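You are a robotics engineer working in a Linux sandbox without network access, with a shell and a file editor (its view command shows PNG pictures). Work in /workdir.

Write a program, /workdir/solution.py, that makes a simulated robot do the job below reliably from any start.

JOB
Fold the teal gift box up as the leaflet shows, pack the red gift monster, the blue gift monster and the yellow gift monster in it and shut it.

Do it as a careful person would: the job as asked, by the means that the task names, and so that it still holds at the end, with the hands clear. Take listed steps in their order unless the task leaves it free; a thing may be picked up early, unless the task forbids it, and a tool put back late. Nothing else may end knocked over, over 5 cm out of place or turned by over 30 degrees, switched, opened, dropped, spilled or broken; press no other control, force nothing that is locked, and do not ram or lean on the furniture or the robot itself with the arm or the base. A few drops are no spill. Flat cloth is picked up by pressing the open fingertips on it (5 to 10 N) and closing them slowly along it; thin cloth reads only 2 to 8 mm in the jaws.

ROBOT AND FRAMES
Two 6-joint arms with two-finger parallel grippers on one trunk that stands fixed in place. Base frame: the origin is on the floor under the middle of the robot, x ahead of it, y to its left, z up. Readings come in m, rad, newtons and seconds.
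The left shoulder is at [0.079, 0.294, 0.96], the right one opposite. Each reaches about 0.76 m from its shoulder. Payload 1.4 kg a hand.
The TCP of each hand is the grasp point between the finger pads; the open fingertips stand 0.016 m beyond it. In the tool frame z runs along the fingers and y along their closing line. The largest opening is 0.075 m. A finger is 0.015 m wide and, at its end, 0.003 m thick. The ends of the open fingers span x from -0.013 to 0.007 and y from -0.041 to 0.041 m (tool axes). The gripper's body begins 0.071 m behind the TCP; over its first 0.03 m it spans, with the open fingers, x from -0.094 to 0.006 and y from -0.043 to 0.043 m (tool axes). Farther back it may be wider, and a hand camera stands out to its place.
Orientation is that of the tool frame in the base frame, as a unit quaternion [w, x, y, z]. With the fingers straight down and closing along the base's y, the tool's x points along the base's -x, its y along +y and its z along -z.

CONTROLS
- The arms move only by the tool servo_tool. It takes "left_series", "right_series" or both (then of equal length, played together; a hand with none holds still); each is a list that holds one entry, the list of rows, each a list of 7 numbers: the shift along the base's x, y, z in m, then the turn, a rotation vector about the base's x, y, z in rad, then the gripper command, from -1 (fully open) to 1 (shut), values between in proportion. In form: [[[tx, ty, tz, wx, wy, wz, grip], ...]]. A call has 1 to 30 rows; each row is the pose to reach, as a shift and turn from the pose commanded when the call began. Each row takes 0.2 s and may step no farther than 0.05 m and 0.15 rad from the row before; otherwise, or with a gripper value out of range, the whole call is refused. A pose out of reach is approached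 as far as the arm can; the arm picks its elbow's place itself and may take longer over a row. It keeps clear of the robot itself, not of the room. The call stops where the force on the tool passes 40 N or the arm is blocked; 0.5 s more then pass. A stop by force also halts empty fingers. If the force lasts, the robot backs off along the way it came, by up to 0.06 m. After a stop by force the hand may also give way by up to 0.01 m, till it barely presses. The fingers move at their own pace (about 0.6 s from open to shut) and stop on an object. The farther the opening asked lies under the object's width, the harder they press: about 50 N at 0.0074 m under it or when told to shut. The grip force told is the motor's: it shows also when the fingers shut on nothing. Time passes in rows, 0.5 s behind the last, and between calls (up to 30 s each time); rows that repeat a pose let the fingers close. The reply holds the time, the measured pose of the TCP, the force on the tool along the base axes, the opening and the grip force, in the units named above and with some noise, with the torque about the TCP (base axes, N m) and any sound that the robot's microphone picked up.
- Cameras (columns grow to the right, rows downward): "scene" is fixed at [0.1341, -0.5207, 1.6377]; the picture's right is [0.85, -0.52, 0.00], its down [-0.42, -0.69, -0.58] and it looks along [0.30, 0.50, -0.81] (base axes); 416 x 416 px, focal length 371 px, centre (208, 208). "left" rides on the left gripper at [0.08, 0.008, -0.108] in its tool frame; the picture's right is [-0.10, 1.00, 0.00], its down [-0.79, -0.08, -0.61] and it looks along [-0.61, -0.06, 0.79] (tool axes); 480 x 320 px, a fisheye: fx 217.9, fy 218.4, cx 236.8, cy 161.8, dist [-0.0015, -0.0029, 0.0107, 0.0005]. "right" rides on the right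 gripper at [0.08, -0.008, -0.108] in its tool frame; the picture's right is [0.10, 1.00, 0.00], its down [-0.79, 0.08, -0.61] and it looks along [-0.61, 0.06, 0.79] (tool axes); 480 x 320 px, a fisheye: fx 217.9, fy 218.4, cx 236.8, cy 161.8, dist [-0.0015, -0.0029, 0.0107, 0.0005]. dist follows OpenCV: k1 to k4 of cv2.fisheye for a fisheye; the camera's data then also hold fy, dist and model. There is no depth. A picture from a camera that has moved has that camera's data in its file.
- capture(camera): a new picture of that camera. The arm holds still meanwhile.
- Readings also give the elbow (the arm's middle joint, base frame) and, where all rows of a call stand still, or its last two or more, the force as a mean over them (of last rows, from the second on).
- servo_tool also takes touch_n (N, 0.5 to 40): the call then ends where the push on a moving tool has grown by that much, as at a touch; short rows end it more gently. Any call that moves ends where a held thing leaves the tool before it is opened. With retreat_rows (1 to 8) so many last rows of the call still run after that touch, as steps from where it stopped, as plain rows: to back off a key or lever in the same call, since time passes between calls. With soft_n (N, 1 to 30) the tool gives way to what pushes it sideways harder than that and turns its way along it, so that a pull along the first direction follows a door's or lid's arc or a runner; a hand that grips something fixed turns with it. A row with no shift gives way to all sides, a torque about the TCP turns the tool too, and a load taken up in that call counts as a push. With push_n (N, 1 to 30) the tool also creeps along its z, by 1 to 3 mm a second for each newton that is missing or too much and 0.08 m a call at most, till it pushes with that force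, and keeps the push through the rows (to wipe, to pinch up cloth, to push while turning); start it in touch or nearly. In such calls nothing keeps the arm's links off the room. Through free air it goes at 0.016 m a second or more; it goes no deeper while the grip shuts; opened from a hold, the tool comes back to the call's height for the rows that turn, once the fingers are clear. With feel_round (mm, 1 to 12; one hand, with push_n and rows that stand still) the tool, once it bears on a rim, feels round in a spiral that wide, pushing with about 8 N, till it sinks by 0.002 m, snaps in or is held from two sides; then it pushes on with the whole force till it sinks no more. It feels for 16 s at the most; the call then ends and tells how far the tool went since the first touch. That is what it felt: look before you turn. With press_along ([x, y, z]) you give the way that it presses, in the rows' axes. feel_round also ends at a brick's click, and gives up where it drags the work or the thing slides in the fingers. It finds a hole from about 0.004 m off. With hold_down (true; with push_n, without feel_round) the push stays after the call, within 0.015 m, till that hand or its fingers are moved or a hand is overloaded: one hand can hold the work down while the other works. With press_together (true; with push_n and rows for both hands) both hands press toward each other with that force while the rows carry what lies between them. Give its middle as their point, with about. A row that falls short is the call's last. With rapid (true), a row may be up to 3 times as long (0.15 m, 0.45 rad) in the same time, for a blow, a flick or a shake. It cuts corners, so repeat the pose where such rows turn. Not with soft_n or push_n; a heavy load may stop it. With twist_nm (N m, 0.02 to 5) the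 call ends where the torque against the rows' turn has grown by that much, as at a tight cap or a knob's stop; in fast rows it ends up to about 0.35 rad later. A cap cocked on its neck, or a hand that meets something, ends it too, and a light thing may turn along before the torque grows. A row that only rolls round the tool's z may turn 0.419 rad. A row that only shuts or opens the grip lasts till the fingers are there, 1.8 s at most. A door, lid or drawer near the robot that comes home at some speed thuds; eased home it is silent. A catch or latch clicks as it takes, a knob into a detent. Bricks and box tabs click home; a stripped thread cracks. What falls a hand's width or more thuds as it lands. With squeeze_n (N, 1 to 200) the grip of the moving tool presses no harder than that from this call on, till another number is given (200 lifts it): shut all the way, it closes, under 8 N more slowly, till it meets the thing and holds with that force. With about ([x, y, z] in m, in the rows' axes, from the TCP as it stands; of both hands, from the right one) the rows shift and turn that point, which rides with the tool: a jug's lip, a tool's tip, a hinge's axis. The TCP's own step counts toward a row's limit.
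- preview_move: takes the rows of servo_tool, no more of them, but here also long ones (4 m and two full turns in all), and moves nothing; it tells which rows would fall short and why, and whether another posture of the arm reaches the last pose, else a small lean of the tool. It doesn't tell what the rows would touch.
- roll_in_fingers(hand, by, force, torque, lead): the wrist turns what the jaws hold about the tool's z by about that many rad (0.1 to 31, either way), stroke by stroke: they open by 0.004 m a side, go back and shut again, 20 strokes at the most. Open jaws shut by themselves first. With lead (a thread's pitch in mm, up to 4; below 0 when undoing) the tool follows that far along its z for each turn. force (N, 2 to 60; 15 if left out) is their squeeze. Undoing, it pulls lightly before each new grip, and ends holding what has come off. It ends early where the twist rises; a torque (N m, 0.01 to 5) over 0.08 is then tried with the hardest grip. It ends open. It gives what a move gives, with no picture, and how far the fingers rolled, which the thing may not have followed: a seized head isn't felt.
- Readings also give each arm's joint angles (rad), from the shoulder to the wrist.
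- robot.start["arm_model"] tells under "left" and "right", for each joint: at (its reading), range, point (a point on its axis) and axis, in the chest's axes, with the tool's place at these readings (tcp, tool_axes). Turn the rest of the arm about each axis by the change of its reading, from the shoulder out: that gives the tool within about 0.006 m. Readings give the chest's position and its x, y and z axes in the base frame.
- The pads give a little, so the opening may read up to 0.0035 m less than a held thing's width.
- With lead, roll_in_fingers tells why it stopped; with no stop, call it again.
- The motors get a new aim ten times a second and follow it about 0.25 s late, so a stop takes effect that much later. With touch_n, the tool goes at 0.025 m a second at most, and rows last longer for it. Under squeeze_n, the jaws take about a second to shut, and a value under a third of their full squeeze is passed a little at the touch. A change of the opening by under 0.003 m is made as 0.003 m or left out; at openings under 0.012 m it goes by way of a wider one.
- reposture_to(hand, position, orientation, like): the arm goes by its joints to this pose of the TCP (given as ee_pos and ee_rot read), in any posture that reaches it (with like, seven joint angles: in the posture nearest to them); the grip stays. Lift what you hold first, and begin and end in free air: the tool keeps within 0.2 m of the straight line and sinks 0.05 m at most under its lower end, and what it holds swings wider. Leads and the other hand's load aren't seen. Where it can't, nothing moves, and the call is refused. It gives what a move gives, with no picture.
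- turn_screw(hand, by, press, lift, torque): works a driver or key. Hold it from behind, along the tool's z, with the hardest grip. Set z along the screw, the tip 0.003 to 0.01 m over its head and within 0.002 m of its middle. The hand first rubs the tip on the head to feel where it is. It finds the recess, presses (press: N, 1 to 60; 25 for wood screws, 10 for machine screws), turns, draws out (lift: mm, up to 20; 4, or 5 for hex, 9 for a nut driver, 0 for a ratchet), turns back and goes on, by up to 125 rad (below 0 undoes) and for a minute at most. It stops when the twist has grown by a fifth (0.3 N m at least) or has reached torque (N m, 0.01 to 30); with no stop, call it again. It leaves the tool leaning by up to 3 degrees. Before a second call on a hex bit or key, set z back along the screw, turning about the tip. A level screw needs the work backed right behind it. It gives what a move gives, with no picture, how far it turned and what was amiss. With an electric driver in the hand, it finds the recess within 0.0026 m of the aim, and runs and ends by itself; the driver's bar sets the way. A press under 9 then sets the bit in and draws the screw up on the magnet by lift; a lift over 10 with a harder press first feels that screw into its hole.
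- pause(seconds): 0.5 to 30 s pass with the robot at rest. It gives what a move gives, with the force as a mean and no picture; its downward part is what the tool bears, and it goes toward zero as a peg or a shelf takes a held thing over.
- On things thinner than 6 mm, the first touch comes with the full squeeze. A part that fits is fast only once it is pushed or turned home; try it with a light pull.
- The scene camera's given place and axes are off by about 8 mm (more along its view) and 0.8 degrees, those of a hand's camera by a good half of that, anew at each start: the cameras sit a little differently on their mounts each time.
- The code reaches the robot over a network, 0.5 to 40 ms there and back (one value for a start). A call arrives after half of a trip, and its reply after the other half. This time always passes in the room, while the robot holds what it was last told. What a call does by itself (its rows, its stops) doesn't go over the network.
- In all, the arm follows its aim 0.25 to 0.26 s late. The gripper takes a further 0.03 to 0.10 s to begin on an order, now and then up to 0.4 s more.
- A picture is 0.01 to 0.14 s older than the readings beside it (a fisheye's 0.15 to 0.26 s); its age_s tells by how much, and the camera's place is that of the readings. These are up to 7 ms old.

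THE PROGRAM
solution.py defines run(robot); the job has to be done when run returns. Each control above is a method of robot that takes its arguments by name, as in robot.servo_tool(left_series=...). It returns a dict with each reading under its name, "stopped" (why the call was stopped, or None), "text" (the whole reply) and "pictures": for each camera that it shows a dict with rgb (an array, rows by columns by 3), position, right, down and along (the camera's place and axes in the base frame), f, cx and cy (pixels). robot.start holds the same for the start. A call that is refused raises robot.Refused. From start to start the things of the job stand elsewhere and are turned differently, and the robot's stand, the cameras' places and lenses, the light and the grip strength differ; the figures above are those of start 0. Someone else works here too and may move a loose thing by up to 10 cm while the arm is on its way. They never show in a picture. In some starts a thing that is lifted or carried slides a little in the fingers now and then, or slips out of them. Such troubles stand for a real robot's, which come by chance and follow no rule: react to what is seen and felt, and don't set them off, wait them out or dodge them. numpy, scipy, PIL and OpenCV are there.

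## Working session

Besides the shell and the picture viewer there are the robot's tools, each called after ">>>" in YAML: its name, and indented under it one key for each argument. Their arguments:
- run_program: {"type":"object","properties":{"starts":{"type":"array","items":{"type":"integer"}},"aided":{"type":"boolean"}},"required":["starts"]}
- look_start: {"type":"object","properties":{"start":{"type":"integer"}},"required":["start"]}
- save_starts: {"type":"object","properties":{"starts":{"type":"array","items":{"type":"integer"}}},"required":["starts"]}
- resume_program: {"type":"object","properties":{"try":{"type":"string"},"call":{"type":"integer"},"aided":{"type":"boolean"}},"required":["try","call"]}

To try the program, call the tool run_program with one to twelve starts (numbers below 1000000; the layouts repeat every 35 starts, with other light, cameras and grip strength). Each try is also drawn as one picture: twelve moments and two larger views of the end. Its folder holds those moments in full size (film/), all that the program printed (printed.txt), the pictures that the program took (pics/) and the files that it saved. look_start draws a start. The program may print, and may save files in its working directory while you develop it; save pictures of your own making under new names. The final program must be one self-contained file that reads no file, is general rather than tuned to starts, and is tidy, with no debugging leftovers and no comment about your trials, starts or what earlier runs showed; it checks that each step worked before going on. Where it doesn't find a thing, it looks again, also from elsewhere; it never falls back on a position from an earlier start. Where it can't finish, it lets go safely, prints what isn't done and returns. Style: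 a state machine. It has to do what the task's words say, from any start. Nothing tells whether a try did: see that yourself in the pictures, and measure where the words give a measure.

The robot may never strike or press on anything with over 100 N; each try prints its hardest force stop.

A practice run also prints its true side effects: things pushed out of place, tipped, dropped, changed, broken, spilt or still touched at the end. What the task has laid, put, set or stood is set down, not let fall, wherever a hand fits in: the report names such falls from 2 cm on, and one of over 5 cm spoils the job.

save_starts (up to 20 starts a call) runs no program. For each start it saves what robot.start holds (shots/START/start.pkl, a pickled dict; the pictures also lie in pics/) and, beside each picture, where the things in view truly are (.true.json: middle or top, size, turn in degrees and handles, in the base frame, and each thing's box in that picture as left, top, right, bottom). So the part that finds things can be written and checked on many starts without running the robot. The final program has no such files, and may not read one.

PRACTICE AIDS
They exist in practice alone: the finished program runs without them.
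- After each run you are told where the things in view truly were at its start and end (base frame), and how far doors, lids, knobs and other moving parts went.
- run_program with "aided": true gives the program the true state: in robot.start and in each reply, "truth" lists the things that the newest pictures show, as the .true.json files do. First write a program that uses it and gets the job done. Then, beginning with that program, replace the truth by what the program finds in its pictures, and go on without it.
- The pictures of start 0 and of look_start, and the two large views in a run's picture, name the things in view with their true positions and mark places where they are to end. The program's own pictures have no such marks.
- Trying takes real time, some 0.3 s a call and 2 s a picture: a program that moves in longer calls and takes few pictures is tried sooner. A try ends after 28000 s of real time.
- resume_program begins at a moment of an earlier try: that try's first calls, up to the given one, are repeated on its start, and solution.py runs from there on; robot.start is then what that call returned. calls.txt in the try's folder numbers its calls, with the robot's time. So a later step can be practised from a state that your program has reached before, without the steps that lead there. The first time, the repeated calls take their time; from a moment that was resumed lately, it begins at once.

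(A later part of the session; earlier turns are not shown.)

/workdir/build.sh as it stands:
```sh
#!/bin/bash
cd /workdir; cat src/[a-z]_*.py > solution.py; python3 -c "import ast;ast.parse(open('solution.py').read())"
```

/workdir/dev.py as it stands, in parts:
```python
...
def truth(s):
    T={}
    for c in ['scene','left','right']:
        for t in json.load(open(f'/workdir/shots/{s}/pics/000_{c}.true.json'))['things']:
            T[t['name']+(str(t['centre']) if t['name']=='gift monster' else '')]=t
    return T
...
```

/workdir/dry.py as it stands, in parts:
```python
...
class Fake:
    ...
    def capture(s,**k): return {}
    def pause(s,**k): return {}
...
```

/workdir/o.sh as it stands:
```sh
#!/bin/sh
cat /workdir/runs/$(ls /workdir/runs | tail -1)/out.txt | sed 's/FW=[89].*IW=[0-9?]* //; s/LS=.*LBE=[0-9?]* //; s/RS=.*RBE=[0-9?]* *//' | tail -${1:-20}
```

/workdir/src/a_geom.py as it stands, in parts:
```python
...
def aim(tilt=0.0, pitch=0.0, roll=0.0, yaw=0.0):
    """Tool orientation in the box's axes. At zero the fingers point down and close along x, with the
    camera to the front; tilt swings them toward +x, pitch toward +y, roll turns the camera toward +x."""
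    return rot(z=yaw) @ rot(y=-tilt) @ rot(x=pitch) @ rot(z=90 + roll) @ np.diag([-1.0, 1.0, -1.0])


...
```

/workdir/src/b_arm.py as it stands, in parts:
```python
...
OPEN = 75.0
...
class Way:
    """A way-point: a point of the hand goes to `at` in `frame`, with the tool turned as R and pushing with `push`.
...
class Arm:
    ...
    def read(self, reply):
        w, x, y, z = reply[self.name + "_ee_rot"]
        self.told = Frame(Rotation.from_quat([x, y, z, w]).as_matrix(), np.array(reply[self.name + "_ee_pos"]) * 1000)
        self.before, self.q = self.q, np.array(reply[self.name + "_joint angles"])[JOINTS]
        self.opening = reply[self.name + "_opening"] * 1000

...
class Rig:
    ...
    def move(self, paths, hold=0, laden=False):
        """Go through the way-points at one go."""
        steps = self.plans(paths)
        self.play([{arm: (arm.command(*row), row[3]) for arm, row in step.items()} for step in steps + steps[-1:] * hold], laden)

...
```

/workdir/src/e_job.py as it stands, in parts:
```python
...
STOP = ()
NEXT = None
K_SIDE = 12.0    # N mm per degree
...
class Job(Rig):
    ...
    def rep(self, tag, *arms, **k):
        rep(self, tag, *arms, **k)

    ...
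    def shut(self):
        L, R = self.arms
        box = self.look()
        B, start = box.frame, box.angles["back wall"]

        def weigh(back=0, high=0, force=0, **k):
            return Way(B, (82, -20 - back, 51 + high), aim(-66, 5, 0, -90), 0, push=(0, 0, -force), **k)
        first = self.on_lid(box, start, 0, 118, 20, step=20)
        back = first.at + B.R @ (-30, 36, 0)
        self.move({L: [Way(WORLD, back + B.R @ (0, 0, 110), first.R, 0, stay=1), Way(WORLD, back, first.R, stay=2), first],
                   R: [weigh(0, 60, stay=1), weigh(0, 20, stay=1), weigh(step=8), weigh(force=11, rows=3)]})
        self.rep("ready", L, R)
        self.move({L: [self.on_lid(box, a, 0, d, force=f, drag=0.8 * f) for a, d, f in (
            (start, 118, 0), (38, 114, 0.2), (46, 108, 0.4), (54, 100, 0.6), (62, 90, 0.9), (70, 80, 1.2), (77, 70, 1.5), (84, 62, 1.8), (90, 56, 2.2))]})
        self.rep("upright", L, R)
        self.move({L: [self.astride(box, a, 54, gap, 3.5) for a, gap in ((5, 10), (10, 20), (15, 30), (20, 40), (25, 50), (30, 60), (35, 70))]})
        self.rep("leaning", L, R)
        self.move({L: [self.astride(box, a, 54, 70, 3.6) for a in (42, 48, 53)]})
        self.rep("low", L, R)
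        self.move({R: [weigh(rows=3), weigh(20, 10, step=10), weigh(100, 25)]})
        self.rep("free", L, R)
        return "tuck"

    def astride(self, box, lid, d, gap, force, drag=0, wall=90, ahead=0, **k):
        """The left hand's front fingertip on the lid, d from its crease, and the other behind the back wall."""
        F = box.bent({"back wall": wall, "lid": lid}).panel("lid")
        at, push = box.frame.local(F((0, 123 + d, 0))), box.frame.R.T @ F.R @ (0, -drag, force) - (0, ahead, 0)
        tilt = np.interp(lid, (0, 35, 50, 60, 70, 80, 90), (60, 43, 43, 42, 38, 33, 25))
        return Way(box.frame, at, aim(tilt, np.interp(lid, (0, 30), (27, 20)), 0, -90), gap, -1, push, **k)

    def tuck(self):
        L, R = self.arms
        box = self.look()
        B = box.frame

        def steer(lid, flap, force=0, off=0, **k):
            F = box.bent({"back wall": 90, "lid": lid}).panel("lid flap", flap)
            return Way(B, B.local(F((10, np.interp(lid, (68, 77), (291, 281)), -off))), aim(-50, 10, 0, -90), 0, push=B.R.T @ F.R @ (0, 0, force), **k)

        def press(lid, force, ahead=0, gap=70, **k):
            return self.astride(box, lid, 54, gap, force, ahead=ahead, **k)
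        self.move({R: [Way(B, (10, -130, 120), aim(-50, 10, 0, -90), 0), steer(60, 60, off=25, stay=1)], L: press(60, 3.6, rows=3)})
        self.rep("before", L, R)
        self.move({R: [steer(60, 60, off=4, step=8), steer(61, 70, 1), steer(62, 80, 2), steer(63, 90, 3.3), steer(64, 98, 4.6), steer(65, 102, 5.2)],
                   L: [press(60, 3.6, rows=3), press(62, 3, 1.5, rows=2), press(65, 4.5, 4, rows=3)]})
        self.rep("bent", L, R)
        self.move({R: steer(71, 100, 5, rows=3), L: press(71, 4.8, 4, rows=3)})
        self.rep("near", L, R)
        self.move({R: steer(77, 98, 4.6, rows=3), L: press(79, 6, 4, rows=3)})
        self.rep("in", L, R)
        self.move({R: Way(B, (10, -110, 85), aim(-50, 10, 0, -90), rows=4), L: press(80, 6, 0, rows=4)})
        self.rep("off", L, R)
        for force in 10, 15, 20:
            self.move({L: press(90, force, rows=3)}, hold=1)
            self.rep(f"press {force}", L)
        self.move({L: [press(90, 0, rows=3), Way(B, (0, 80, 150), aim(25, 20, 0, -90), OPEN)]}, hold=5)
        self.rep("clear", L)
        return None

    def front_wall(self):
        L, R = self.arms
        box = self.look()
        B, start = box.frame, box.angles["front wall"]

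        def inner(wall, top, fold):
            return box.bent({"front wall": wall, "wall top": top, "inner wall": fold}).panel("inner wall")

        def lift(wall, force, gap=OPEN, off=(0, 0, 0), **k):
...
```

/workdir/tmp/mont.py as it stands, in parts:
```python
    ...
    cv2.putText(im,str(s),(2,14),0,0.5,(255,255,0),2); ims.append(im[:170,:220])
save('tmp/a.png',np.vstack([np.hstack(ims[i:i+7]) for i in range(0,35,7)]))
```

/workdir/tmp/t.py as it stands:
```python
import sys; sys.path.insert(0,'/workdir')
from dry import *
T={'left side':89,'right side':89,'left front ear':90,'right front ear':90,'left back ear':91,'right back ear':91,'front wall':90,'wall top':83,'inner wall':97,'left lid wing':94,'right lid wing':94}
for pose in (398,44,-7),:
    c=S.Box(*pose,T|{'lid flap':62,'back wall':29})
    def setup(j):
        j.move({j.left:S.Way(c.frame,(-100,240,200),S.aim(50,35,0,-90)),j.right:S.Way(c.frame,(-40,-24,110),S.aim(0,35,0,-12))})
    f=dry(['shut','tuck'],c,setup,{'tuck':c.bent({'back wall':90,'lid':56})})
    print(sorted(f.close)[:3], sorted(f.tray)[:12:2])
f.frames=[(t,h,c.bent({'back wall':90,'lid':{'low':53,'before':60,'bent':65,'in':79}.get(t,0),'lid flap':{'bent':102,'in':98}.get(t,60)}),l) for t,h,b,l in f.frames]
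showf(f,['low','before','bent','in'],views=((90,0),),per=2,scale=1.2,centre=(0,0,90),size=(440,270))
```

>>> resume_program:
  try: "060_start13"
  call: 147
  aided: true

```text
start 13: the program ran to its end; ended at 370 s after 14 calls; force stops 0; side effects: gift pack lid is still touched; picture: runs/067_start13/film.png
truly, at the start (base frame, m): teal gift box middle [0.441, 0.059, 0.741], turned -70.0 degrees; gift monster middle [0.573, -0.158, 0.76], turned -166.0 degrees; teal gift box inside top [0.442, 0.059, 0.743], turned -70.0 degrees; gift monster middle [0.593, -0.237, 0.759], turned -166.0 degrees; gift monster middle [0.613, -0.314, 0.76], turned -166.0 degrees; teal gift box inner wall middle [0.296, 0.005, 0.741], turned to -0.0 degrees (shut 90.0, open 0.0); teal gift box wall top middle [0.322, 0.015, 0.741], turned to -0.0 degrees (shut 90.0, open 0.0); teal gift box left front ear middle [0.308, 0.131, 0.741], turned to -0.0 degrees (shut 90.0, open 0.0); teal gift box front wall middle [0.348, 0.025, 0.741], turned to -0.0 degrees (shut 90.0, open 0.0); teal gift box right front ear middle [0.386, -0.082, 0.741], turned to -0.0 degrees (shut 90.0, open 0.0); teal gift box left side middle [0.401, 0.165, 0.741], turned to 0.0 degrees (shut 90.0, open 0.0); teal gift box right side middle [0.48, -0.048, 0.741], turned to 0.0 degrees (shut 90.0, open 0.0); gift tray middle [0.593, -0.236, 0.745], turned -166.0 degrees; teal gift box left back ear middle [0.494, 0.199, 0.741], turned to 0.0 degrees (shut 90.0, open 0.0); teal gift box back wall middle [0.533, 0.093, 0.741], turned to -0.0 degrees (shut 90.0, open 0.0); teal gift box right back ear middle [0.572, -0.014, 0.741], turned to 0.0 degrees (shut 90.0, open 0.0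)
truly, at the end (base frame, m): teal gift box middle [0.395, 0.023, 0.741], turned -6.0 degrees; gift monster middle [0.358, 0.061, 0.759], turned -106.0 degrees; teal gift box inside top [0.395, 0.024, 0.743], turned -6.0 degrees; gift monster middle [0.425, 0.058, 0.758], turned -112.0 degrees; gift monster middle [0.349, -0.006, 0.759], turned -106.0 degrees; teal gift box wall top middle [0.387, -0.048, 0.791], turned to 81.1 degrees (shut 90.0, open 0.0); teal gift box lid middle [0.403, 0.099, 0.847], turned to 54.2 degrees (shut 90.0, open 0.0); teal gift box lid flap middle [0.399, 0.058, 0.921], turned to 42.0 degrees (shut 90.0, open 0.0); teal gift box front wall middle [0.387, -0.051, 0.766], turned to 89.5 degrees (shut 90.0, open 0.0); teal gift box inner wall middle [0.388, -0.044, 0.767], turned to 98.0 degrees (shut 90.0, open 0.0); teal gift box left lid wing middle [0.319, 0.09, 0.843], turned to 94.0 degrees (shut 90.0, open 0.0); teal gift box right lid wing middle [0.484, 0.072, 0.843], turned to 94.8 degrees (shut 90.0, open 0.0); teal gift box back wall middle [0.405, 0.11, 0.762], turned to 56.2 degrees (shut 90.0, open 0.0); teal gift box right side middle [0.483, 0.013, 0.766], turned to 91.5 degrees (shut 90.0, open 0.0); teal gift box left side middle [0.306, 0.032, 0.766], turned to 89.0 degrees (shut 90.0, open 0.0); teal gift box left back ear middle [0.341, 0.1, 0.766], turned to 88.6 degrees (shut 90.0, open 0.0)
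truly, parts that move: teal gift box inner wall turns from 90 (shut) to 0 (open) degrees: -0 at the start, -0 to 98.2 on the way, 98 at the end; teal gift box wall top turns from 90 (shut) to 0 (open) degrees: -0 at the start, -0 to 81.1 on the way, 81.1 at the end; teal gift box left front ear turns from 90 (shut) to 0 (open) degrees: -0 at the start, -0 to -0 on the way, -0 at the end; teal gift box front wall turns from 90 (shut) to 0 (open) degrees: -0 at the start, -0 to 90.5 on the way, 89.5 at the end; teal gift box right front ear turns from 90 (shut) to 0 (open) degrees: -0 at the start, -0 to -0 on the way, -0 at the end; teal gift box left side turns from 90 (shut) to 0 (open) degrees: 0 at the start, 0 to 89 on the way, 89 at the end; teal gift box right side turns from 90 (shut) to 0 (open) degrees: 0 at the start, 0 to 91.5 on the way, 91.5 at the end; teal gift box left back ear turns from 90 (shut) to 0 (open) degrees: 0 at the start, 0 to 90.2 on the way, 88.6 at the end
```

```bash
cd /workdir; ./o.sh 30 | sed 's/LLW=9.?* RLW=9.?*//; s/array//g'
```

```text
resume (0.0, '/workdir/runs/060_start13/ck_147_342.20.pkl')
drift [np.float64(0.0), np.float64(0.0)]
== shut after call 147 t=342.2
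148 ready: L tip(-3 231 59) err(-3 -0 -2) F(-0 -1 -1) g0.0 R tip(76 -21 43) err(-5 -1 -7) F(0 -0 -10) g0.0 | box [398  44 741] -7 t0 BW=28 LF=60 
149 upright: L tip(-4 75 102) err(-4 -0 -4) F(-0 -2 -2) g0.0 R tip(77 -22 44) err(-5 -2 -7) F(0 0 -10) g0.0 | box [398  44 741] -7 t0 BW=90 LID=9 LF=60 
150 leaning: L tip(1 66 75) err(1 -4 3) F(1 -3 -5) g70.0 R tip(77 -20 44) err(-5 -2 -7) F(0 0 -11) g0.0 | box [397  43 741] -7 t0 BW=90 LID=39 LF=60 
151 low: L tip(-2 60 61) err(-2 2 0) F(2 -5 -7) g70.0 R tip(77 -20 44) err(-6 -1 -7) F(1 0 -11) g0.0 | box [397  43 741] -7 t0 BW=90 LID=53 LF=59 
152 free: L tip(-2 58 58) err(-3 -0 -2) F(1 -3 -6) g70.0 R tip(86 -122 74) err(3 -3 -2) F(-1 1 -1) g0.0 | box [397  43 741] -7 t0 BW=90 LID=57 LF=51 
== tuck after call 152 t=355.6
153 before: L tip(-3 54 51) err(-3 0 -5) F(0 -2 -5) g70.0 R tip(10 -81 128) err(-0 3 0) F(-0 -3 2) g0.0 | box [397  43 741] -7 t0 BW=90 LID=66 LF=51 
154 bent: L tip(-3 54 48) err(-3 1 -5) F(1 -7 -7) g70.0 R tip(7 -63 76) err(-3 -4 -4) F(1 7 -2) g0.0 | box [397  43 741] -7 t0 BW=86 LID=77 LF=83 
155 near: L tip(-3 54 47) err(-3 3 -1) F(3 -10 -13) g70.0 R tip(7 -63 75) err(-3 -1 5) F(2 9 -4) g0.0 | box [397  43 741] -7 t0 BW=86 LID=77 LF=83 
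156 in: L tip(-3 51 48) err(-2 1 5) F(5 -12 -20) g70.3 R tip(10 -69 63) err(-0 -5 1) F(2 11 -6) g0.0 | box [397  43 741] -7 t0 BW=90 LID=72 LF=90 
157 off: L tip(-1 55 41) err(-1 -1 -1) F(1 -1 -6) g70.0 R tip(8 -103 82) err(0 1 -3) F(-1 -2 1) g0.0 | box [397  37 741] -6 t0 BW=90 LID=83 LF=57 
158 press 10: L tip(-2 56 40) err(-2 -1 3) F(2 -2 -17) g70.3 | box [397  37 741] -6 t0 BW=90 LID=86 LF=35 
159 press 15: L tip(-3 57 39) err(-3 -1 2) F(2 -1 -22) g70.6 | box [397  37 741] -6 t0 BW=90 LID=86 LF=29 
160 press 20: L tip(-4 58 37) err(-4 0 0) F(2 -0 -27) g70.6 | box [397  37 741] -6 t0 BW=90 LID=88 LF=20 
161 clear: L tip(-2 99 152) err(-3 -1 2) F(-0 1 1) g73.3 | box [395  23 741] -6 t0 BW=56 LID=54 LF=42 
== END None after call 161 t=370.1 box [395  23 741] -6 t0 BW=56 LID=54 LF=42 
```

```bash
cd /workdir; python3 - <<'E'
import re
p='src/e_job.py'; s=open(p).read()
s=s.replace("[self.astride(box, a, 54, 70, 3.6) for a in (42, 48, 53)]","[self.astride(box, a, 54, 70, 3.2) for a in (42, 47)]")
s=s.replace("weigh(20, 10, step=10), weigh(100, 25)]","weigh(15, 6, step=10), weigh(100, 15)]")
a=s.index("        def steer(lid, flap"); b=s.index("        self.rep(\"off\", L, R)\n        for force in 10")
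s=s[:a]+'''        def steer(y, z, tilt, force=0, **k):
            return Way(B, (5, y, z), aim(tilt, 15, 0, -90), 0, push=(0, force, 0), **k)

        def press(lid, force, ahead=0, gap=70, **k):
            return self.astride(box, lid, 54, gap, force, ahead=ahead, **k)
        self.move({R: steer(-125, 80, -10, stay=1), L: press(60, 3, rows=3)})
        self.rep("before", L, R)
        self.move({R: [steer(-100, 80, -8, step=12), steer(-90, 76, -8, 0.5), steer(-83, 70, -10, 1.5), steer(-76, 65, -14, 2.6), steer(-69, 61, -20, 3.7), steer(-62, 59, -27, 4.5)],
                   L: [press(60, 3, rows=4), press(61, 3, 1.5, rows=2), press(63, 3.6, 3, rows=2)]})
        self.rep("bent", L, R)
        self.move({R: steer(-62, 59, -27, 4.5, rows=3), L: press(71, 8, 3, rows=3)})
        self.rep("near", L, R)
        self.move({R: steer(-63, 59, -33, 4.5, rows=3), L: press(78, 11, 3, rows=3)})
        self.rep("in", L, R)
        self.move({R: steer(-110, 70, -33, rows=4), L: press(80, 8, 0, rows=4)})
'''+s[b:]
s=s.replace("""[press(90, 0, rows=3), Way(B, (0, 80, 150), aim(25, 20, 0, -90), OPEN)]""","""[press(90, 0, rows=3), Way(B, (0, 80, 150), aim(25, 20, 0, -90), OPEN), Way(B, (-60, 220, 180), aim(25, 20, 0, -90), OPEN)]""")
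open(p,'w').write(s)
E
sh build.sh; python3 tmp/t.py
```

```text
time 30 closest (78, 2, 0, 'near') tray (34, 'right', 4, '') table (28, 'left', 4, '')
[(78, 2, 0, 'near'), (79, 2, 0, 'near'), (79, 2, 0, 'near')] [(34, 'right', 4, ''), (34, 'right', 4, ''), (34, 'right', 4, 'leaning'), (34, 'right', 4, 'low'), (34, 'right', 4, 'low'), (34, 'right', 4, 'ready')]
```

>>> resume_program:
  try: "060_start13"
  call: 147
  aided: true

```text
start 13: the program ran to its end; ended at 371 s after 14 calls; force stops 0; side effects: none; picture: runs/068_start13/film.png
truly, at the start (base frame, m): teal gift box middle [0.441, 0.059, 0.741], turned -70.0 degrees; gift monster middle [0.573, -0.158, 0.76], turned -166.0 degrees; teal gift box inside top [0.442, 0.059, 0.743], turned -70.0 degrees; gift monster middle [0.593, -0.237, 0.759], turned -166.0 degrees; gift monster middle [0.613, -0.314, 0.76], turned -166.0 degrees; teal gift box inner wall middle [0.296, 0.005, 0.741], turned to -0.0 degrees (shut 90.0, open 0.0); teal gift box wall top middle [0.322, 0.015, 0.741], turned to -0.0 degrees (shut 90.0, open 0.0); teal gift box left front ear middle [0.308, 0.131, 0.741], turned to -0.0 degrees (shut 90.0, open 0.0); teal gift box front wall middle [0.348, 0.025, 0.741], turned to -0.0 degrees (shut 90.0, open 0.0); teal gift box right front ear middle [0.386, -0.082, 0.741], turned to -0.0 degrees (shut 90.0, open 0.0); teal gift box left side middle [0.401, 0.165, 0.741], turned to 0.0 degrees (shut 90.0, open 0.0); teal gift box right side middle [0.48, -0.048, 0.741], turned to 0.0 degrees (shut 90.0, open 0.0); gift tray middle [0.593, -0.236, 0.745], turned -166.0 degrees; teal gift box left back ear middle [0.494, 0.199, 0.741], turned to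 0.0 degrees (shut 90.0, open 0.0); teal gift box back wall middle [0.533, 0.093, 0.741], turned to -0.0 degrees (shut 90.0, open 0.0); teal gift box right back ear middle [0.572, -0.014, 0.741], turned to 0.0 degrees (shut 90.0, open 0.0)
truly, at the end (base frame, m): teal gift box middle [0.393, 0.034, 0.741], turned -7.0 degrees; gift monster middle [0.357, 0.073, 0.759], turned -106.0 degrees; teal gift box inside top [0.393, 0.036, 0.743], turned -7.0 degrees; gift monster middle [0.423, 0.069, 0.758], turned -113.0 degrees; gift monster middle [0.347, 0.006, 0.759], turned -107.0 degrees; teal gift box wall top middle [0.384, -0.036, 0.791], turned to 80.8 degrees (shut 90.0, open 0.0); teal gift box front wall middle [0.384, -0.039, 0.766], turned to 89.5 degrees (shut 90.0, open 0.0); teal gift box inner wall middle [0.385, -0.032, 0.767], turned to 98.3 degrees (shut 90.0, open 0.0); teal gift box lid flap middle [0.385, -0.028, 0.764], turned to 84.6 degrees (shut 90.0, open 0.0); teal gift box lid middle [0.394, 0.041, 0.787], turned to 95.1 degrees (shut 90.0, open 0.0); teal gift box right lid wing middle [0.476, 0.029, 0.769], turned to 94.6 degrees (shut 90.0, open 0.0); teal gift box right side middle [0.481, 0.023, 0.766], turned to 91.5 degrees (shut 90.0, open 0.0); teal gift box left lid wing middle [0.311, 0.05, 0.768], turned to 93.7 degrees (shut 90.0, open 0.0); teal gift box left side middle [0.305, 0.045, 0.766], turned to 89.7 degrees (shut 90.0, open 0.0); teal gift box back wall middle [0.402, 0.109, 0.766], turned to 87.6 degrees (shut 90.0, open 0.0); teal gift box right back ear middle [0.462, 0.097, 0.765], turned to 89.5 degrees (shut 90.0, open 0.0)
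truly, parts that move: teal gift box inner wall turns from 90 (shut) to 0 (open) degrees: -0 at the start, -0 to 98.3 on the way, 98.3 at the end; teal gift box wall top turns from 90 (shut) to 0 (open) degrees: -0 at the start, -0 to 80.9 on the way, 80.8 at the end; teal gift box left front ear turns from 90 (shut) to 0 (open) degrees: -0 at the start, -0 to -0 on the way, -0 at the end; teal gift box front wall turns from 90 (shut) to 0 (open) degrees: -0 at the start, -0 to 90.3 on the way, 89.5 at the end; teal gift box right front ear turns from 90 (shut) to 0 (open) degrees: -0 at the start, -0 to -0 on the way, -0 at the end; teal gift box left side turns from 90 (shut) to 0 (open) degrees: 0 at the start, 0 to 89.7 on the way, 89.7 at the end; teal gift box right side turns from 90 (shut) to 0 (open) degrees: 0 at the start, 0 to 91.5 on the way, 91.5 at the end; teal gift box left back ear turns from 90 (shut) to 0 (open) degrees: 0 at the start, 0 to 90.2 on the way, 89.7 at the end
```

```bash
cd /workdir; ./o.sh 30 | sed 's/LLW=9.?* RLW=9.?*//; s/array//g'
```

```text
resume (0.0, '/workdir/runs/060_start13/ck_147_342.20.pkl')
drift [np.float64(0.0), np.float64(0.0)]
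== shut after call 147 t=342.2
148 ready: L tip(-5 230 57) err(-5 -2 -5) F(1 -1 0) g0.0 R tip(77 -20 44) err(-5 -0 -6) F(0 -1 -10) g0.0 | box [398  44 741] -7 t0 BW=28 LF=60 
149 upright: L tip(-4 75 102) err(-4 -1 -4) F(0 -2 -2) g0.0 R tip(78 -21 44) err(-4 -1 -7) F(0 -0 -10) g0.0 | box [398  44 741] -7 t0 BW=90 LID=8 LF=60 
150 leaning: L tip(3 66 76) err(1 -5 4) F(0 -3 -5) g70.0 R tip(77 -21 44) err(-5 -0 -7) F(0 -0 -10) g0.0 | box [397  43 741] -6 t0 BW=90 LID=39 LF=60 
151 low: L tip(1 61 65) err(-1 -1 1) F(0 -3 -5) g70.0 R tip(77 -21 44) err(-5 -0 -7) F(0 -0 -10) g0.0 | box [397  43 741] -6 t0 BW=90 LID=49 LF=60 
152 free: L tip(-1 61 63) err(-2 -1 -1) F(0 -2 -5) g70.0 R tip(84 -122 63) err(3 -2 -3) F(-1 0 -1) g0.0 | box [397  43 741] -6 t0 BW=90 LID=50 LF=60? 
== tuck after call 152 t=355.1
153 before: L tip(-1 54 53) err(-1 0 -2) F(1 -2 -5) g70.0 R tip(5 -123 79) err(-0 2 -1) F(0 -0 -0) g0.0 | box [397  43 741] -6 t0 BW=90 LID=64 LF=60 
154 bent: L tip(-2 54 52) err(-2 -0 -1) F(1 -6 -8) g70.0 R tip(2 -67 57) err(-2 -6 -2) F(0 6 0) g0.0 | box [397  42 741] -6 t0 BW=90 LID=65 LF=89 
155 near: L tip(-1 55 54) err(1 -7 6) F(2 -6 -14) g70.0 R tip(3 -50 59) err(-1 0 -0) F(0 4 -1) g0.0 | box [397  31 741] -7 t0 BW=90 LID=62 LF=113 
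156 in: L tip(-3 56 47) err(-0 -7 3) F(2 -5 -17) g70.3 R tip(-0 -53 52) err(-5 -2 -7) F(-1 2 6) g0.0 | box [397  30 741] -7 t0 BW=90 LID=70 LF=116 
157 off: L tip(-3 60 32) err(-5 0 -10) F(0 -0 -7) g70.0 R tip(8 -101 64) err(-2 0 -6) F(-1 -2 3) g0.0 | box [393  34 741] -7 t0 BW=88 LID=94 LF=86 
158 press 10: L tip(-3 62 36) err(-5 1 -1) F(2 -1 -15) g70.3 | box [393  34 741] -7 t0 BW=88 LID=95 LF=85 
159 press 15: L tip(-5 64 34) err(-7 3 -3) F(2 -1 -20) g70.6 | box [393  34 741] -7 t0 BW=88 LID=95 LF=85 
160 press 20: L tip(-6 64 33) err(-8 3 -4) F(2 -0 -26) g70.6 | box [393  34 741] -7 t0 BW=88 LID=95 LF=85 
161 clear: L tip(-67 226 178) err(-5 -2 -2) F(-0 1 1) g72.9 | box [393  34 741] -7 t0 BW=88 LID=95 LF=85 
== END None after call 161 t=371.1 box [393  34 741] -7 t0 BW=88 LID=95 LF=85 
```

```bash
cd /workdir; python3 - <<'E'
import cv2
im=cv2.imread('runs/068_start13/film.png'); print(im.shape)
h,w=im.shape[:2]
cv2.imwrite('tmp/a.png',cv2.resize(im[int(h*0.55):],None,fx=0.7,fy=0.7,interpolation=cv2.INTER_AREA))
p='src/e_job.py'; s=open(p).read()
s=s.replace("    def front_wall(self):","""    def wait(self):
        for _ in range(4):
            self.robot.pause(seconds=30)
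            self.robot.capture(camera="scene")
            print(self.robot.truth["lid"]["now"], self.robot.truth["back wall"]["now"], self.robot.truth["lid"]["n"])

    def front_wall(self):""").replace("NEXT = None","NEXT = 'wait'")
open(p,'w').write(s)
E
sh build.sh
```

```text
(1000, 1280, 3)
```

View /workdir/tmp/a.png

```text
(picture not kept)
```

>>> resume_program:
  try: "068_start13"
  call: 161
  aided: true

```text
start 13: the program ran to its end; ended at 493 s after 8 calls; force stops 0; side effects: none; picture: runs/069_start13/film.png
truly, at the start (base frame, m): teal gift box middle [0.441, 0.059, 0.741], turned -70.0 degrees; gift monster middle [0.573, -0.158, 0.76], turned -166.0 degrees; teal gift box inside top [0.442, 0.059, 0.743], turned -70.0 degrees; gift monster middle [0.593, -0.237, 0.759], turned -166.0 degrees; gift monster middle [0.613, -0.314, 0.76], turned -166.0 degrees; teal gift box inner wall middle [0.296, 0.005, 0.741], turned to -0.0 degrees (shut 90.0, open 0.0); teal gift box wall top middle [0.322, 0.015, 0.741], turned to -0.0 degrees (shut 90.0, open 0.0); teal gift box left front ear middle [0.308, 0.131, 0.741], turned to -0.0 degrees (shut 90.0, open 0.0); teal gift box front wall middle [0.348, 0.025, 0.741], turned to -0.0 degrees (shut 90.0, open 0.0); teal gift box right front ear middle [0.386, -0.082, 0.741], turned to -0.0 degrees (shut 90.0, open 0.0); teal gift box left side middle [0.401, 0.165, 0.741], turned to 0.0 degrees (shut 90.0, open 0.0); teal gift box right side middle [0.48, -0.048, 0.741], turned to 0.0 degrees (shut 90.0, open 0.0); gift tray middle [0.593, -0.236, 0.745], turned -166.0 degrees; teal gift box left back ear middle [0.494, 0.199, 0.741], turned to 0.0 degrees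 (shut 90.0, open 0.0); teal gift box back wall middle [0.533, 0.093, 0.741], turned to -0.0 degrees (shut 90.0, open 0.0); teal gift box right back ear middle [0.572, -0.014, 0.741], turned to 0.0 degrees (shut 90.0, open 0.0)
truly, at the end (base frame, m): teal gift box middle [0.393, 0.034, 0.741], turned -7.0 degrees; gift monster middle [0.357, 0.073, 0.759], turned -106.0 degrees; teal gift box inside top [0.393, 0.036, 0.743], turned -7.0 degrees; gift monster middle [0.423, 0.069, 0.758], turned -113.0 degrees; gift monster middle [0.347, 0.006, 0.759], turned -107.0 degrees; teal gift box wall top middle [0.384, -0.036, 0.791], turned to 80.8 degrees (shut 90.0, open 0.0); teal gift box front wall middle [0.384, -0.039, 0.766], turned to 89.5 degrees (shut 90.0, open 0.0); teal gift box inner wall middle [0.385, -0.032, 0.767], turned to 98.3 degrees (shut 90.0, open 0.0); teal gift box lid flap middle [0.385, -0.028, 0.764], turned to 84.6 degrees (shut 90.0, open 0.0); teal gift box lid middle [0.394, 0.041, 0.787], turned to 95.1 degrees (shut 90.0, open 0.0); teal gift box right lid wing middle [0.476, 0.029, 0.769], turned to 94.6 degrees (shut 90.0, open 0.0); teal gift box right side middle [0.481, 0.023, 0.766], turned to 91.5 degrees (shut 90.0, open 0.0); teal gift box left lid wing middle [0.311, 0.05, 0.768], turned to 93.7 degrees (shut 90.0, open 0.0); teal gift box left side middle [0.305, 0.045, 0.766], turned to 89.7 degrees (shut 90.0, open 0.0); teal gift box back wall middle [0.402, 0.109, 0.766], turned to 87.6 degrees (shut 90.0, open 0.0); teal gift box right back ear middle [0.462, 0.097, 0.765], turned to 89.5 degrees (shut 90.0, open 0.0)
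truly, parts that move: teal gift box inner wall turns from 90 (shut) to 0 (open) degrees: -0 at the start, -0 to 98.3 on the way, 98.3 at the end; teal gift box wall top turns from 90 (shut) to 0 (open) degrees: -0 at the start, -0 to 80.9 on the way, 80.8 at the end; teal gift box left front ear turns from 90 (shut) to 0 (open) degrees: -0 at the start, -0 to -0 on the way, -0 at the end; teal gift box front wall turns from 90 (shut) to 0 (open) degrees: -0 at the start, -0 to 90.3 on the way, 89.5 at the end; teal gift box right front ear turns from 90 (shut) to 0 (open) degrees: -0 at the start, -0 to -0 on the way, -0 at the end; teal gift box left side turns from 90 (shut) to 0 (open) degrees: 0 at the start, 0 to 89.7 on the way, 89.7 at the end; teal gift box right side turns from 90 (shut) to 0 (open) degrees: 0 at the start, 0 to 91.5 on the way, 91.5 at the end; teal gift box left back ear turns from 90 (shut) to 0 (open) degrees: 0 at the start, 0 to 90.2 on the way, 89.7 at the end
```

```bash
cd /workdir; ./o.sh 30 | sed 's/LLW=9.?* RLW=9.?*//; s/array//g'
```

```text
resume (0.0, '/workdir/runs/068_start13/ck_161_371.10.pkl')
drift [np.float64(0.0), np.float64(0.0)]
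== wait after call 161 t=371.1
   ODD 163 None {'taken': ''}
95.1 87.6 163
   ODD 165 None {'taken': ''}
95.1 87.6 165
   ODD 167 None {'taken': ''}
95.1 87.6 167
   ODD 169 None {'taken': ''}
95.1 87.6 169
== END None after call 169 t=493.3 box [393  34 741] -7 t0 BW=88 LID=95 LF=85 
```

```bash
cd /workdir; cp -r src old/src_closed; cat tmp/cal.py; echo ------; cat tmp/fit0.py; echo -----; cat tmp/layouts.py; ls shots | wc -l; ls shots/0 shots/0/pics; cat shots/0/pics/000_left.json
```

```text
import sys; sys.path[:0]=['/workdir','/workdir/src','/workdir/tmp']
from fit0 import *
F=pickle.load(open('tmp/fits.pkl','rb'))
s,log=pickle.load(open('runs/006_start13/log.pkl','rb'))
# per-segment outline offsets
for sid in range(SID.max()+1):
    r=[];
    for f in F:
        m=SID[f['idx']]==sid
        c=cam_with(f['l']['pic'],f['R'],f['p']); W=f['P'][m]@f['Rb'].T+f['ob']; N=np.c_[NR[f['idx'][m]],np.zeros(m.sum())]@f['Rb'].T
        g=((project(c,W+1e-3*N)-project(c,W))*f['n'][m]).sum(1)
        r+=list((-f['res'][m]/g)[g>0.6])
    if r: print(sid,segs[2*sid][0],segs[2*sid][1],len(r),np.median(r).round(2))
prev={}
mv=None
for l in log:
    if l['kind']=='move': mv=l
    else: l['mv']=mv
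pics=[l for l in log if l['kind']=='pic']
for h in ('left','right'):
    K=Kin(s['arm_model'][h],s['chest position'])
    M=[l for l in log if l['kind']=='move' and l['h']==h]
    dq=np.array([l['q']-l['q0'] for l in M]); e=np.array([np.array(l['r'][h+'_joint angles'])[IDX]-l['q'] for l in M])
    for j in range(6):
        m=np.abs(dq[:,j])>0.07
        A=np.c_[np.sign(dq[m,j]),np.ones(m.sum())]; c=np.linalg.lstsq(A,e[m,j],rcond=None)[0]
        print(j,c,'res',np.std(A@c-e[m,j]).round(4))
    D=[(f,l) for f,l in zip(F,pics) if l['h']==h]
    data=[]
    for f,l in D:
        c=l['pic']; q=np.array(l['r'][h+'_joint angles'])[IDX]
        p,R,P,A=K.chain(q)
        Rc=camR(c)
        # rough gravity torques
        ms=[(1.0,(P[1]+P[2])/2,1),(1.0,(P[2]+P[3])/2,2),(0.5,P[4],3),(0.4,P[5],4),(0.7,P[5]+R[:,2]*0.05,5)]
        tau=np.array([sum(np.cross(x-P[j],[0,0,-9.8*m])@A[j] for m,x,k in ms if k>=j) for j in range(6)])
        tcp=np.array(l['r'][h+'_ee_pos'])
        dR=f['R']@Rc.T; d=f['p']+dR@(tcp-c['position'])-tcp
        data.append(dict(J=K.jac(q),R=R,q=q,tau=tau,y=np.r_[d,logr(dR)],tcp=tcp,sg=np.clip((l['mv']['q']-q)/0.012,-1,1)))
    def design(d,terms):
        cols=[]
        J=d['J']
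        if 'off' in terms: cols.append(J)
        if 'mount' in terms: cols.append(np.block([[d['R'],np.zeros((3,3))],[np.zeros((3,3)),d['R']]]))
        if 'sag' in terms: cols.append(J[:,1:5]*d['tau'][1:5]*0.3)
        if 'sgn' in terms: cols.append(J[:,3:5]*np.tanh(d['tau'][3:5]/0.05))
        if 'back' in terms: cols.append(J*d['sg'])
        if 'gain' in terms: cols.append(J*(d['q']-data[0]['q']))
        if 'base' in terms: cols.append(np.r_[np.eye(3),np.zeros((3,3))])
        return np.hstack(cols)
    w=np.tile([1,1,1,.15,.15,.15],len(data))
    for terms in (['off'],['off','mount'],['off','mount','base'],['off','mount','sag'],['off','mount','back'],['off','mount','sag','back'],['off','mount','sag','back','sgn'],['off','mount','sag','back','base'],['off','mount','sag','back','gain','base']):
        A=np.vstack([design(d,terms) for d in data]); y=np.concatenate([d['y'] for d in data])
        x=np.linalg.solve((A.T*w**2)@A+np.eye(A.shape[1])*(0.0007/0.02)**2,(A.T*w**2)@y)
        r=(y-A@x).reshape(-1,6)
        print(h,terms,(r.std(0)*1e3).round(1)); print('    ',(x*1e3).round(1))
------
import sys; sys.path[:0]=['/workdir','/workdir/src']
from dev import *
from kin import *
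from scipy.ndimage import map_coordinates
from scipy.optimize import least_squares
half=np.array([(33,-176),(33,-179),(66,-179),(66,-176),(83,-176),(85.5,-130),(86,-123.5),None,(92,-129),(126,-129),(136,-109),(136.5,-71),(138,-71),(138,71),(136.5,71),(136,107),(126,127),(92.5,127),None,(86,129),(93,132),(104,142),(115,156),(125.5,175),(125.5,238),(84.5,254),(84.5,261),(79,261),(68,301),(0,301)],dtype=object)
half=[(0,-176)]+list(half)
segs=[]
for a,b in zip(half,half[1:]):
    if a is None or b is None: continue
    a=np.array(a)/1000;b=np.array(b)/1000
    if np.linalg.norm(a-b)<0.008: continue
    segs.append((a,b)); segs.append((b*[-1,1],a*[-1,1]))
PT=[];NR=[];SID=[]
for i,(a,b) in enumerate(segs):
    L=np.linalg.norm(b-a); n=max(1,int((L-0.004)/0.005)); d=(b-a)/L
    for t in (np.arange(n)+.5)/n:
        PT.append(a+d*(0.002+t*(L-0.004))); NR.append([d[1],-d[0]]); SID.append(i//2)
PT=np.array(PT);NR=np.array(NR);SID=np.array(SID)
def cam_with(c,R,p):
    c=dict(c); c['right'],c['down'],c['along']=R.T; c['position']=p; return c
def camR(c): return Rot.from_matrix(np.array([c['right'],c['down'],c['along']]).T).as_matrix()
def edges(c,Rb,ob,rng,teal,ok):
    P=np.c_[PT,np.full(len(PT),0.003)]; N=np.c_[NR,np.zeros(len(NR))]
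    cb=Rb.T@(c['position']-ob)
    P[:,2]=np.where(((cb-P)*N).sum(1)>0,0,0.0028)
    W=P@Rb.T+ob; uv=project(c,W)
    T=np.cross(N,[0,0,1])@Rb.T; t=project(c,W+1e-3*T)-uv; t/=np.linalg.norm(t,axis=1)[:,None]
    n=np.c_[t[:,1],-t[:,0]]; n*=np.sign(((project(c,W+1e-3*N@Rb.T)-uv)*n).sum(1))[:,None]
    s=np.arange(-rng-3,rng+3.01,0.5)
    S=uv[:,None]+s[None,:,None]*n[:,None]
    v=map_coordinates(teal,[S[...,1]-.0,S[...,0]-.0],order=1,mode='nearest'); o=map_coordinates(ok,[S[...,1],S[...,0]],order=1,cval=0)
    g=(v[:,:-6]-v[:,6:]); sc=s[3:-3]
    k=np.argmax((g*np.exp(-0.5*(sc/rng)**2))[:,3:-3],1)+3; i=np.arange(len(k))
    w=np.stack([g[i,k+j] for j in range(-3,4)],1).clip(0); w=(w-0.5*w.max(1,keepdims=True)).clip(0)+1e-9
    off=sc[k]+0.5*(w*np.arange(-3,4)).sum(1)/w.sum(1)
    good=(g[i,k]>25)&(o[i,k+3]>.99)&(o[i,np.minimum(k+9,len(s)-1)]>.99)&(v[i,np.minimum(k+9,len(s)-1)]<-8)&(v[i,np.maximum(k-3,0)]>15)
    return P[good],(uv+off[:,None]*n)[good],n[good],np.nonzero(good)[0]
def fit(c,Rb,ob):
    f=c['rgb'].astype(np.float32); teal=cv2.GaussianBlur(0.5*(f[...,1]+f[...,2])-f[...,0],(0,0),0.6)
    ok=np.ones(teal.shape,np.float32); ok[:2]=0; ok[-2:]=0
    yy,xx=np.mgrid[:320,:480]; ok[np.hypot(xx-c['cx'],yy-c['cy'])>225]=0
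    R=camR(c);p=c['position'].copy()
    for rng in (22,14,8,4,2.5,2.5):
        P,m,n,idx=edges(cam_with(c,R,p),Rb,ob,rng,teal,ok)
        W=P@Rb.T+ob
        def res(x):
            r=((project(cam_with(c,rv(x[:3])@R,p+x[3:]),W)-m)*n).sum(1)
            return np.r_[r,x[3:]*rng*10]
        o=least_squares(res,np.zeros(6),loss='cauchy',f_scale=rng/4,x_scale=[1,1,1,.2,.2,.2])
        R=rv(o.x[:3])@R;p=p+o.x[3:]
    return R,p,P,m,n,idx,o
if __name__=='__main__':
  out=[]
  for run in ('006_start13',):
    s,log=pickle.load(open(f'runs/{run}/log.pkl','rb'))
    T={t['name']:t for t in s['truth']}; b=T['teal gift box']
    Rb=Rz(np.radians(b['yaw'])); ob=np.array(b['centre']); ob[2]=0.74
    ims=[]
    for l in log:
        if l['kind']!='pic' or l['h']=='scene': continue
        c=l['pic']; R,p,P,m,n,idx,o=fit(c,Rb,ob); h=l['h']
        R0=camR(c); dR=R@R0.T
        tcp=np.array(l['r'][h+'_ee_pos']); tt=p+dR@(tcp-c['position'])
        print(run,h,len(P),np.std(o.fun).round(2),'rot deg',np.degrees(logr(dR)).round(2),'cam mm',((p-c['position'])*1e3).round(1),'tcp mm',((tt-tcp)*1e3).round(1))
        im=c['rgb'].copy()
        for u in project(cam_with(c,R,p),P@Rb.T+ob): cv2.circle(im,tuple(np.round(u).astype(int)),1,(255,0,0),-1)
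        ims.append(im); out.append(dict(run=run,l=l,R=R,p=p,P=P,m=m,n=n,idx=idx,Rb=Rb,ob=ob,res=o.fun[:-3]))
    save('tmp/a.png',np.vstack([np.hstack(ims[i*4:i*4+4]) for i in range(1,6)]))
  pickle.dump(out,open('tmp/fits.pkl','wb'))
-----
import sys; sys.path.insert(0,'/workdir')
from dev import *
WALL=[745,720,735,700,785,770,750,680,845,830,720,745,705,635,810,645,765,670,820,800,745,800,690,680,645,770,730,820,825,695,710,730,790,720,770]
def layout(s):
    T=truth(s); M=np.array([t['centre'] for k,t in T.items() if t['name']=='gift monster'])*1000
    yaw=[t['yaw'] for t in T.values() if t['name']=='gift monster'][0]; c=M.mean(0)[:2]; a=np.radians(yaw); u=np.array([np.cos(a),np.sin(a)]); v=np.array([-u[1],u[0]])
    b=T['teal gift box']
    return dict(tray=np.array([c+i*55*u+j*125*v for i,j in ((1,1),(1,-1),(-1,-1),(-1,1))]),yaw=yaw,box=(b['centre'][0]*1000,b['centre'][1]*1000,b['yaw']),M=M,wall=WALL[s])
if __name__=='__main__':
  for s in range(35):
    l=layout(s); P=l['tray']; E=np.vstack([np.linspace(P[i],P[i-1],30) for i in range(4)])
    f=lambda x0: (E[abs(E[:,0]-x0)<110,1].max() if (abs(E[:,0]-x0)<110).any() else -300)+95
    print(s,'wall',l['wall'],'trayL',round(P[:,1].max()),'gap',round(l['wall']-P[:,1].max()),'ymin',[round(f(x)) for x in (360,420,470)],'box',np.round(l['box']).astype(int).tolist(),'far',round(np.hypot(l['M'][:,0]-60,l['M'][:,1]+300).max()))
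35
shots/0:
pics
start.pkl

shots/0/pics:
000_left.json
000_left.png
000_left.true.json
000_right.json
000_right.png
000_right.true.json
000_scene.json
000_scene.png
000_scene.true.json
{"position": [0.2937, 0.2068, 1.0599], "right": [0.1054, 0.9942, 0.0178], "down": [0.7764, -0.0935, 0.6233], "along": [0.6214, -0.0518, -0.7818], "f": 217.9, "cx": 236.8, "cy": 161.8, "fy": 218.4, "dist": [-0.0015, -0.0029, 0.0107, 0.0005], "model": "fisheye", "age_s": 0.215}
```

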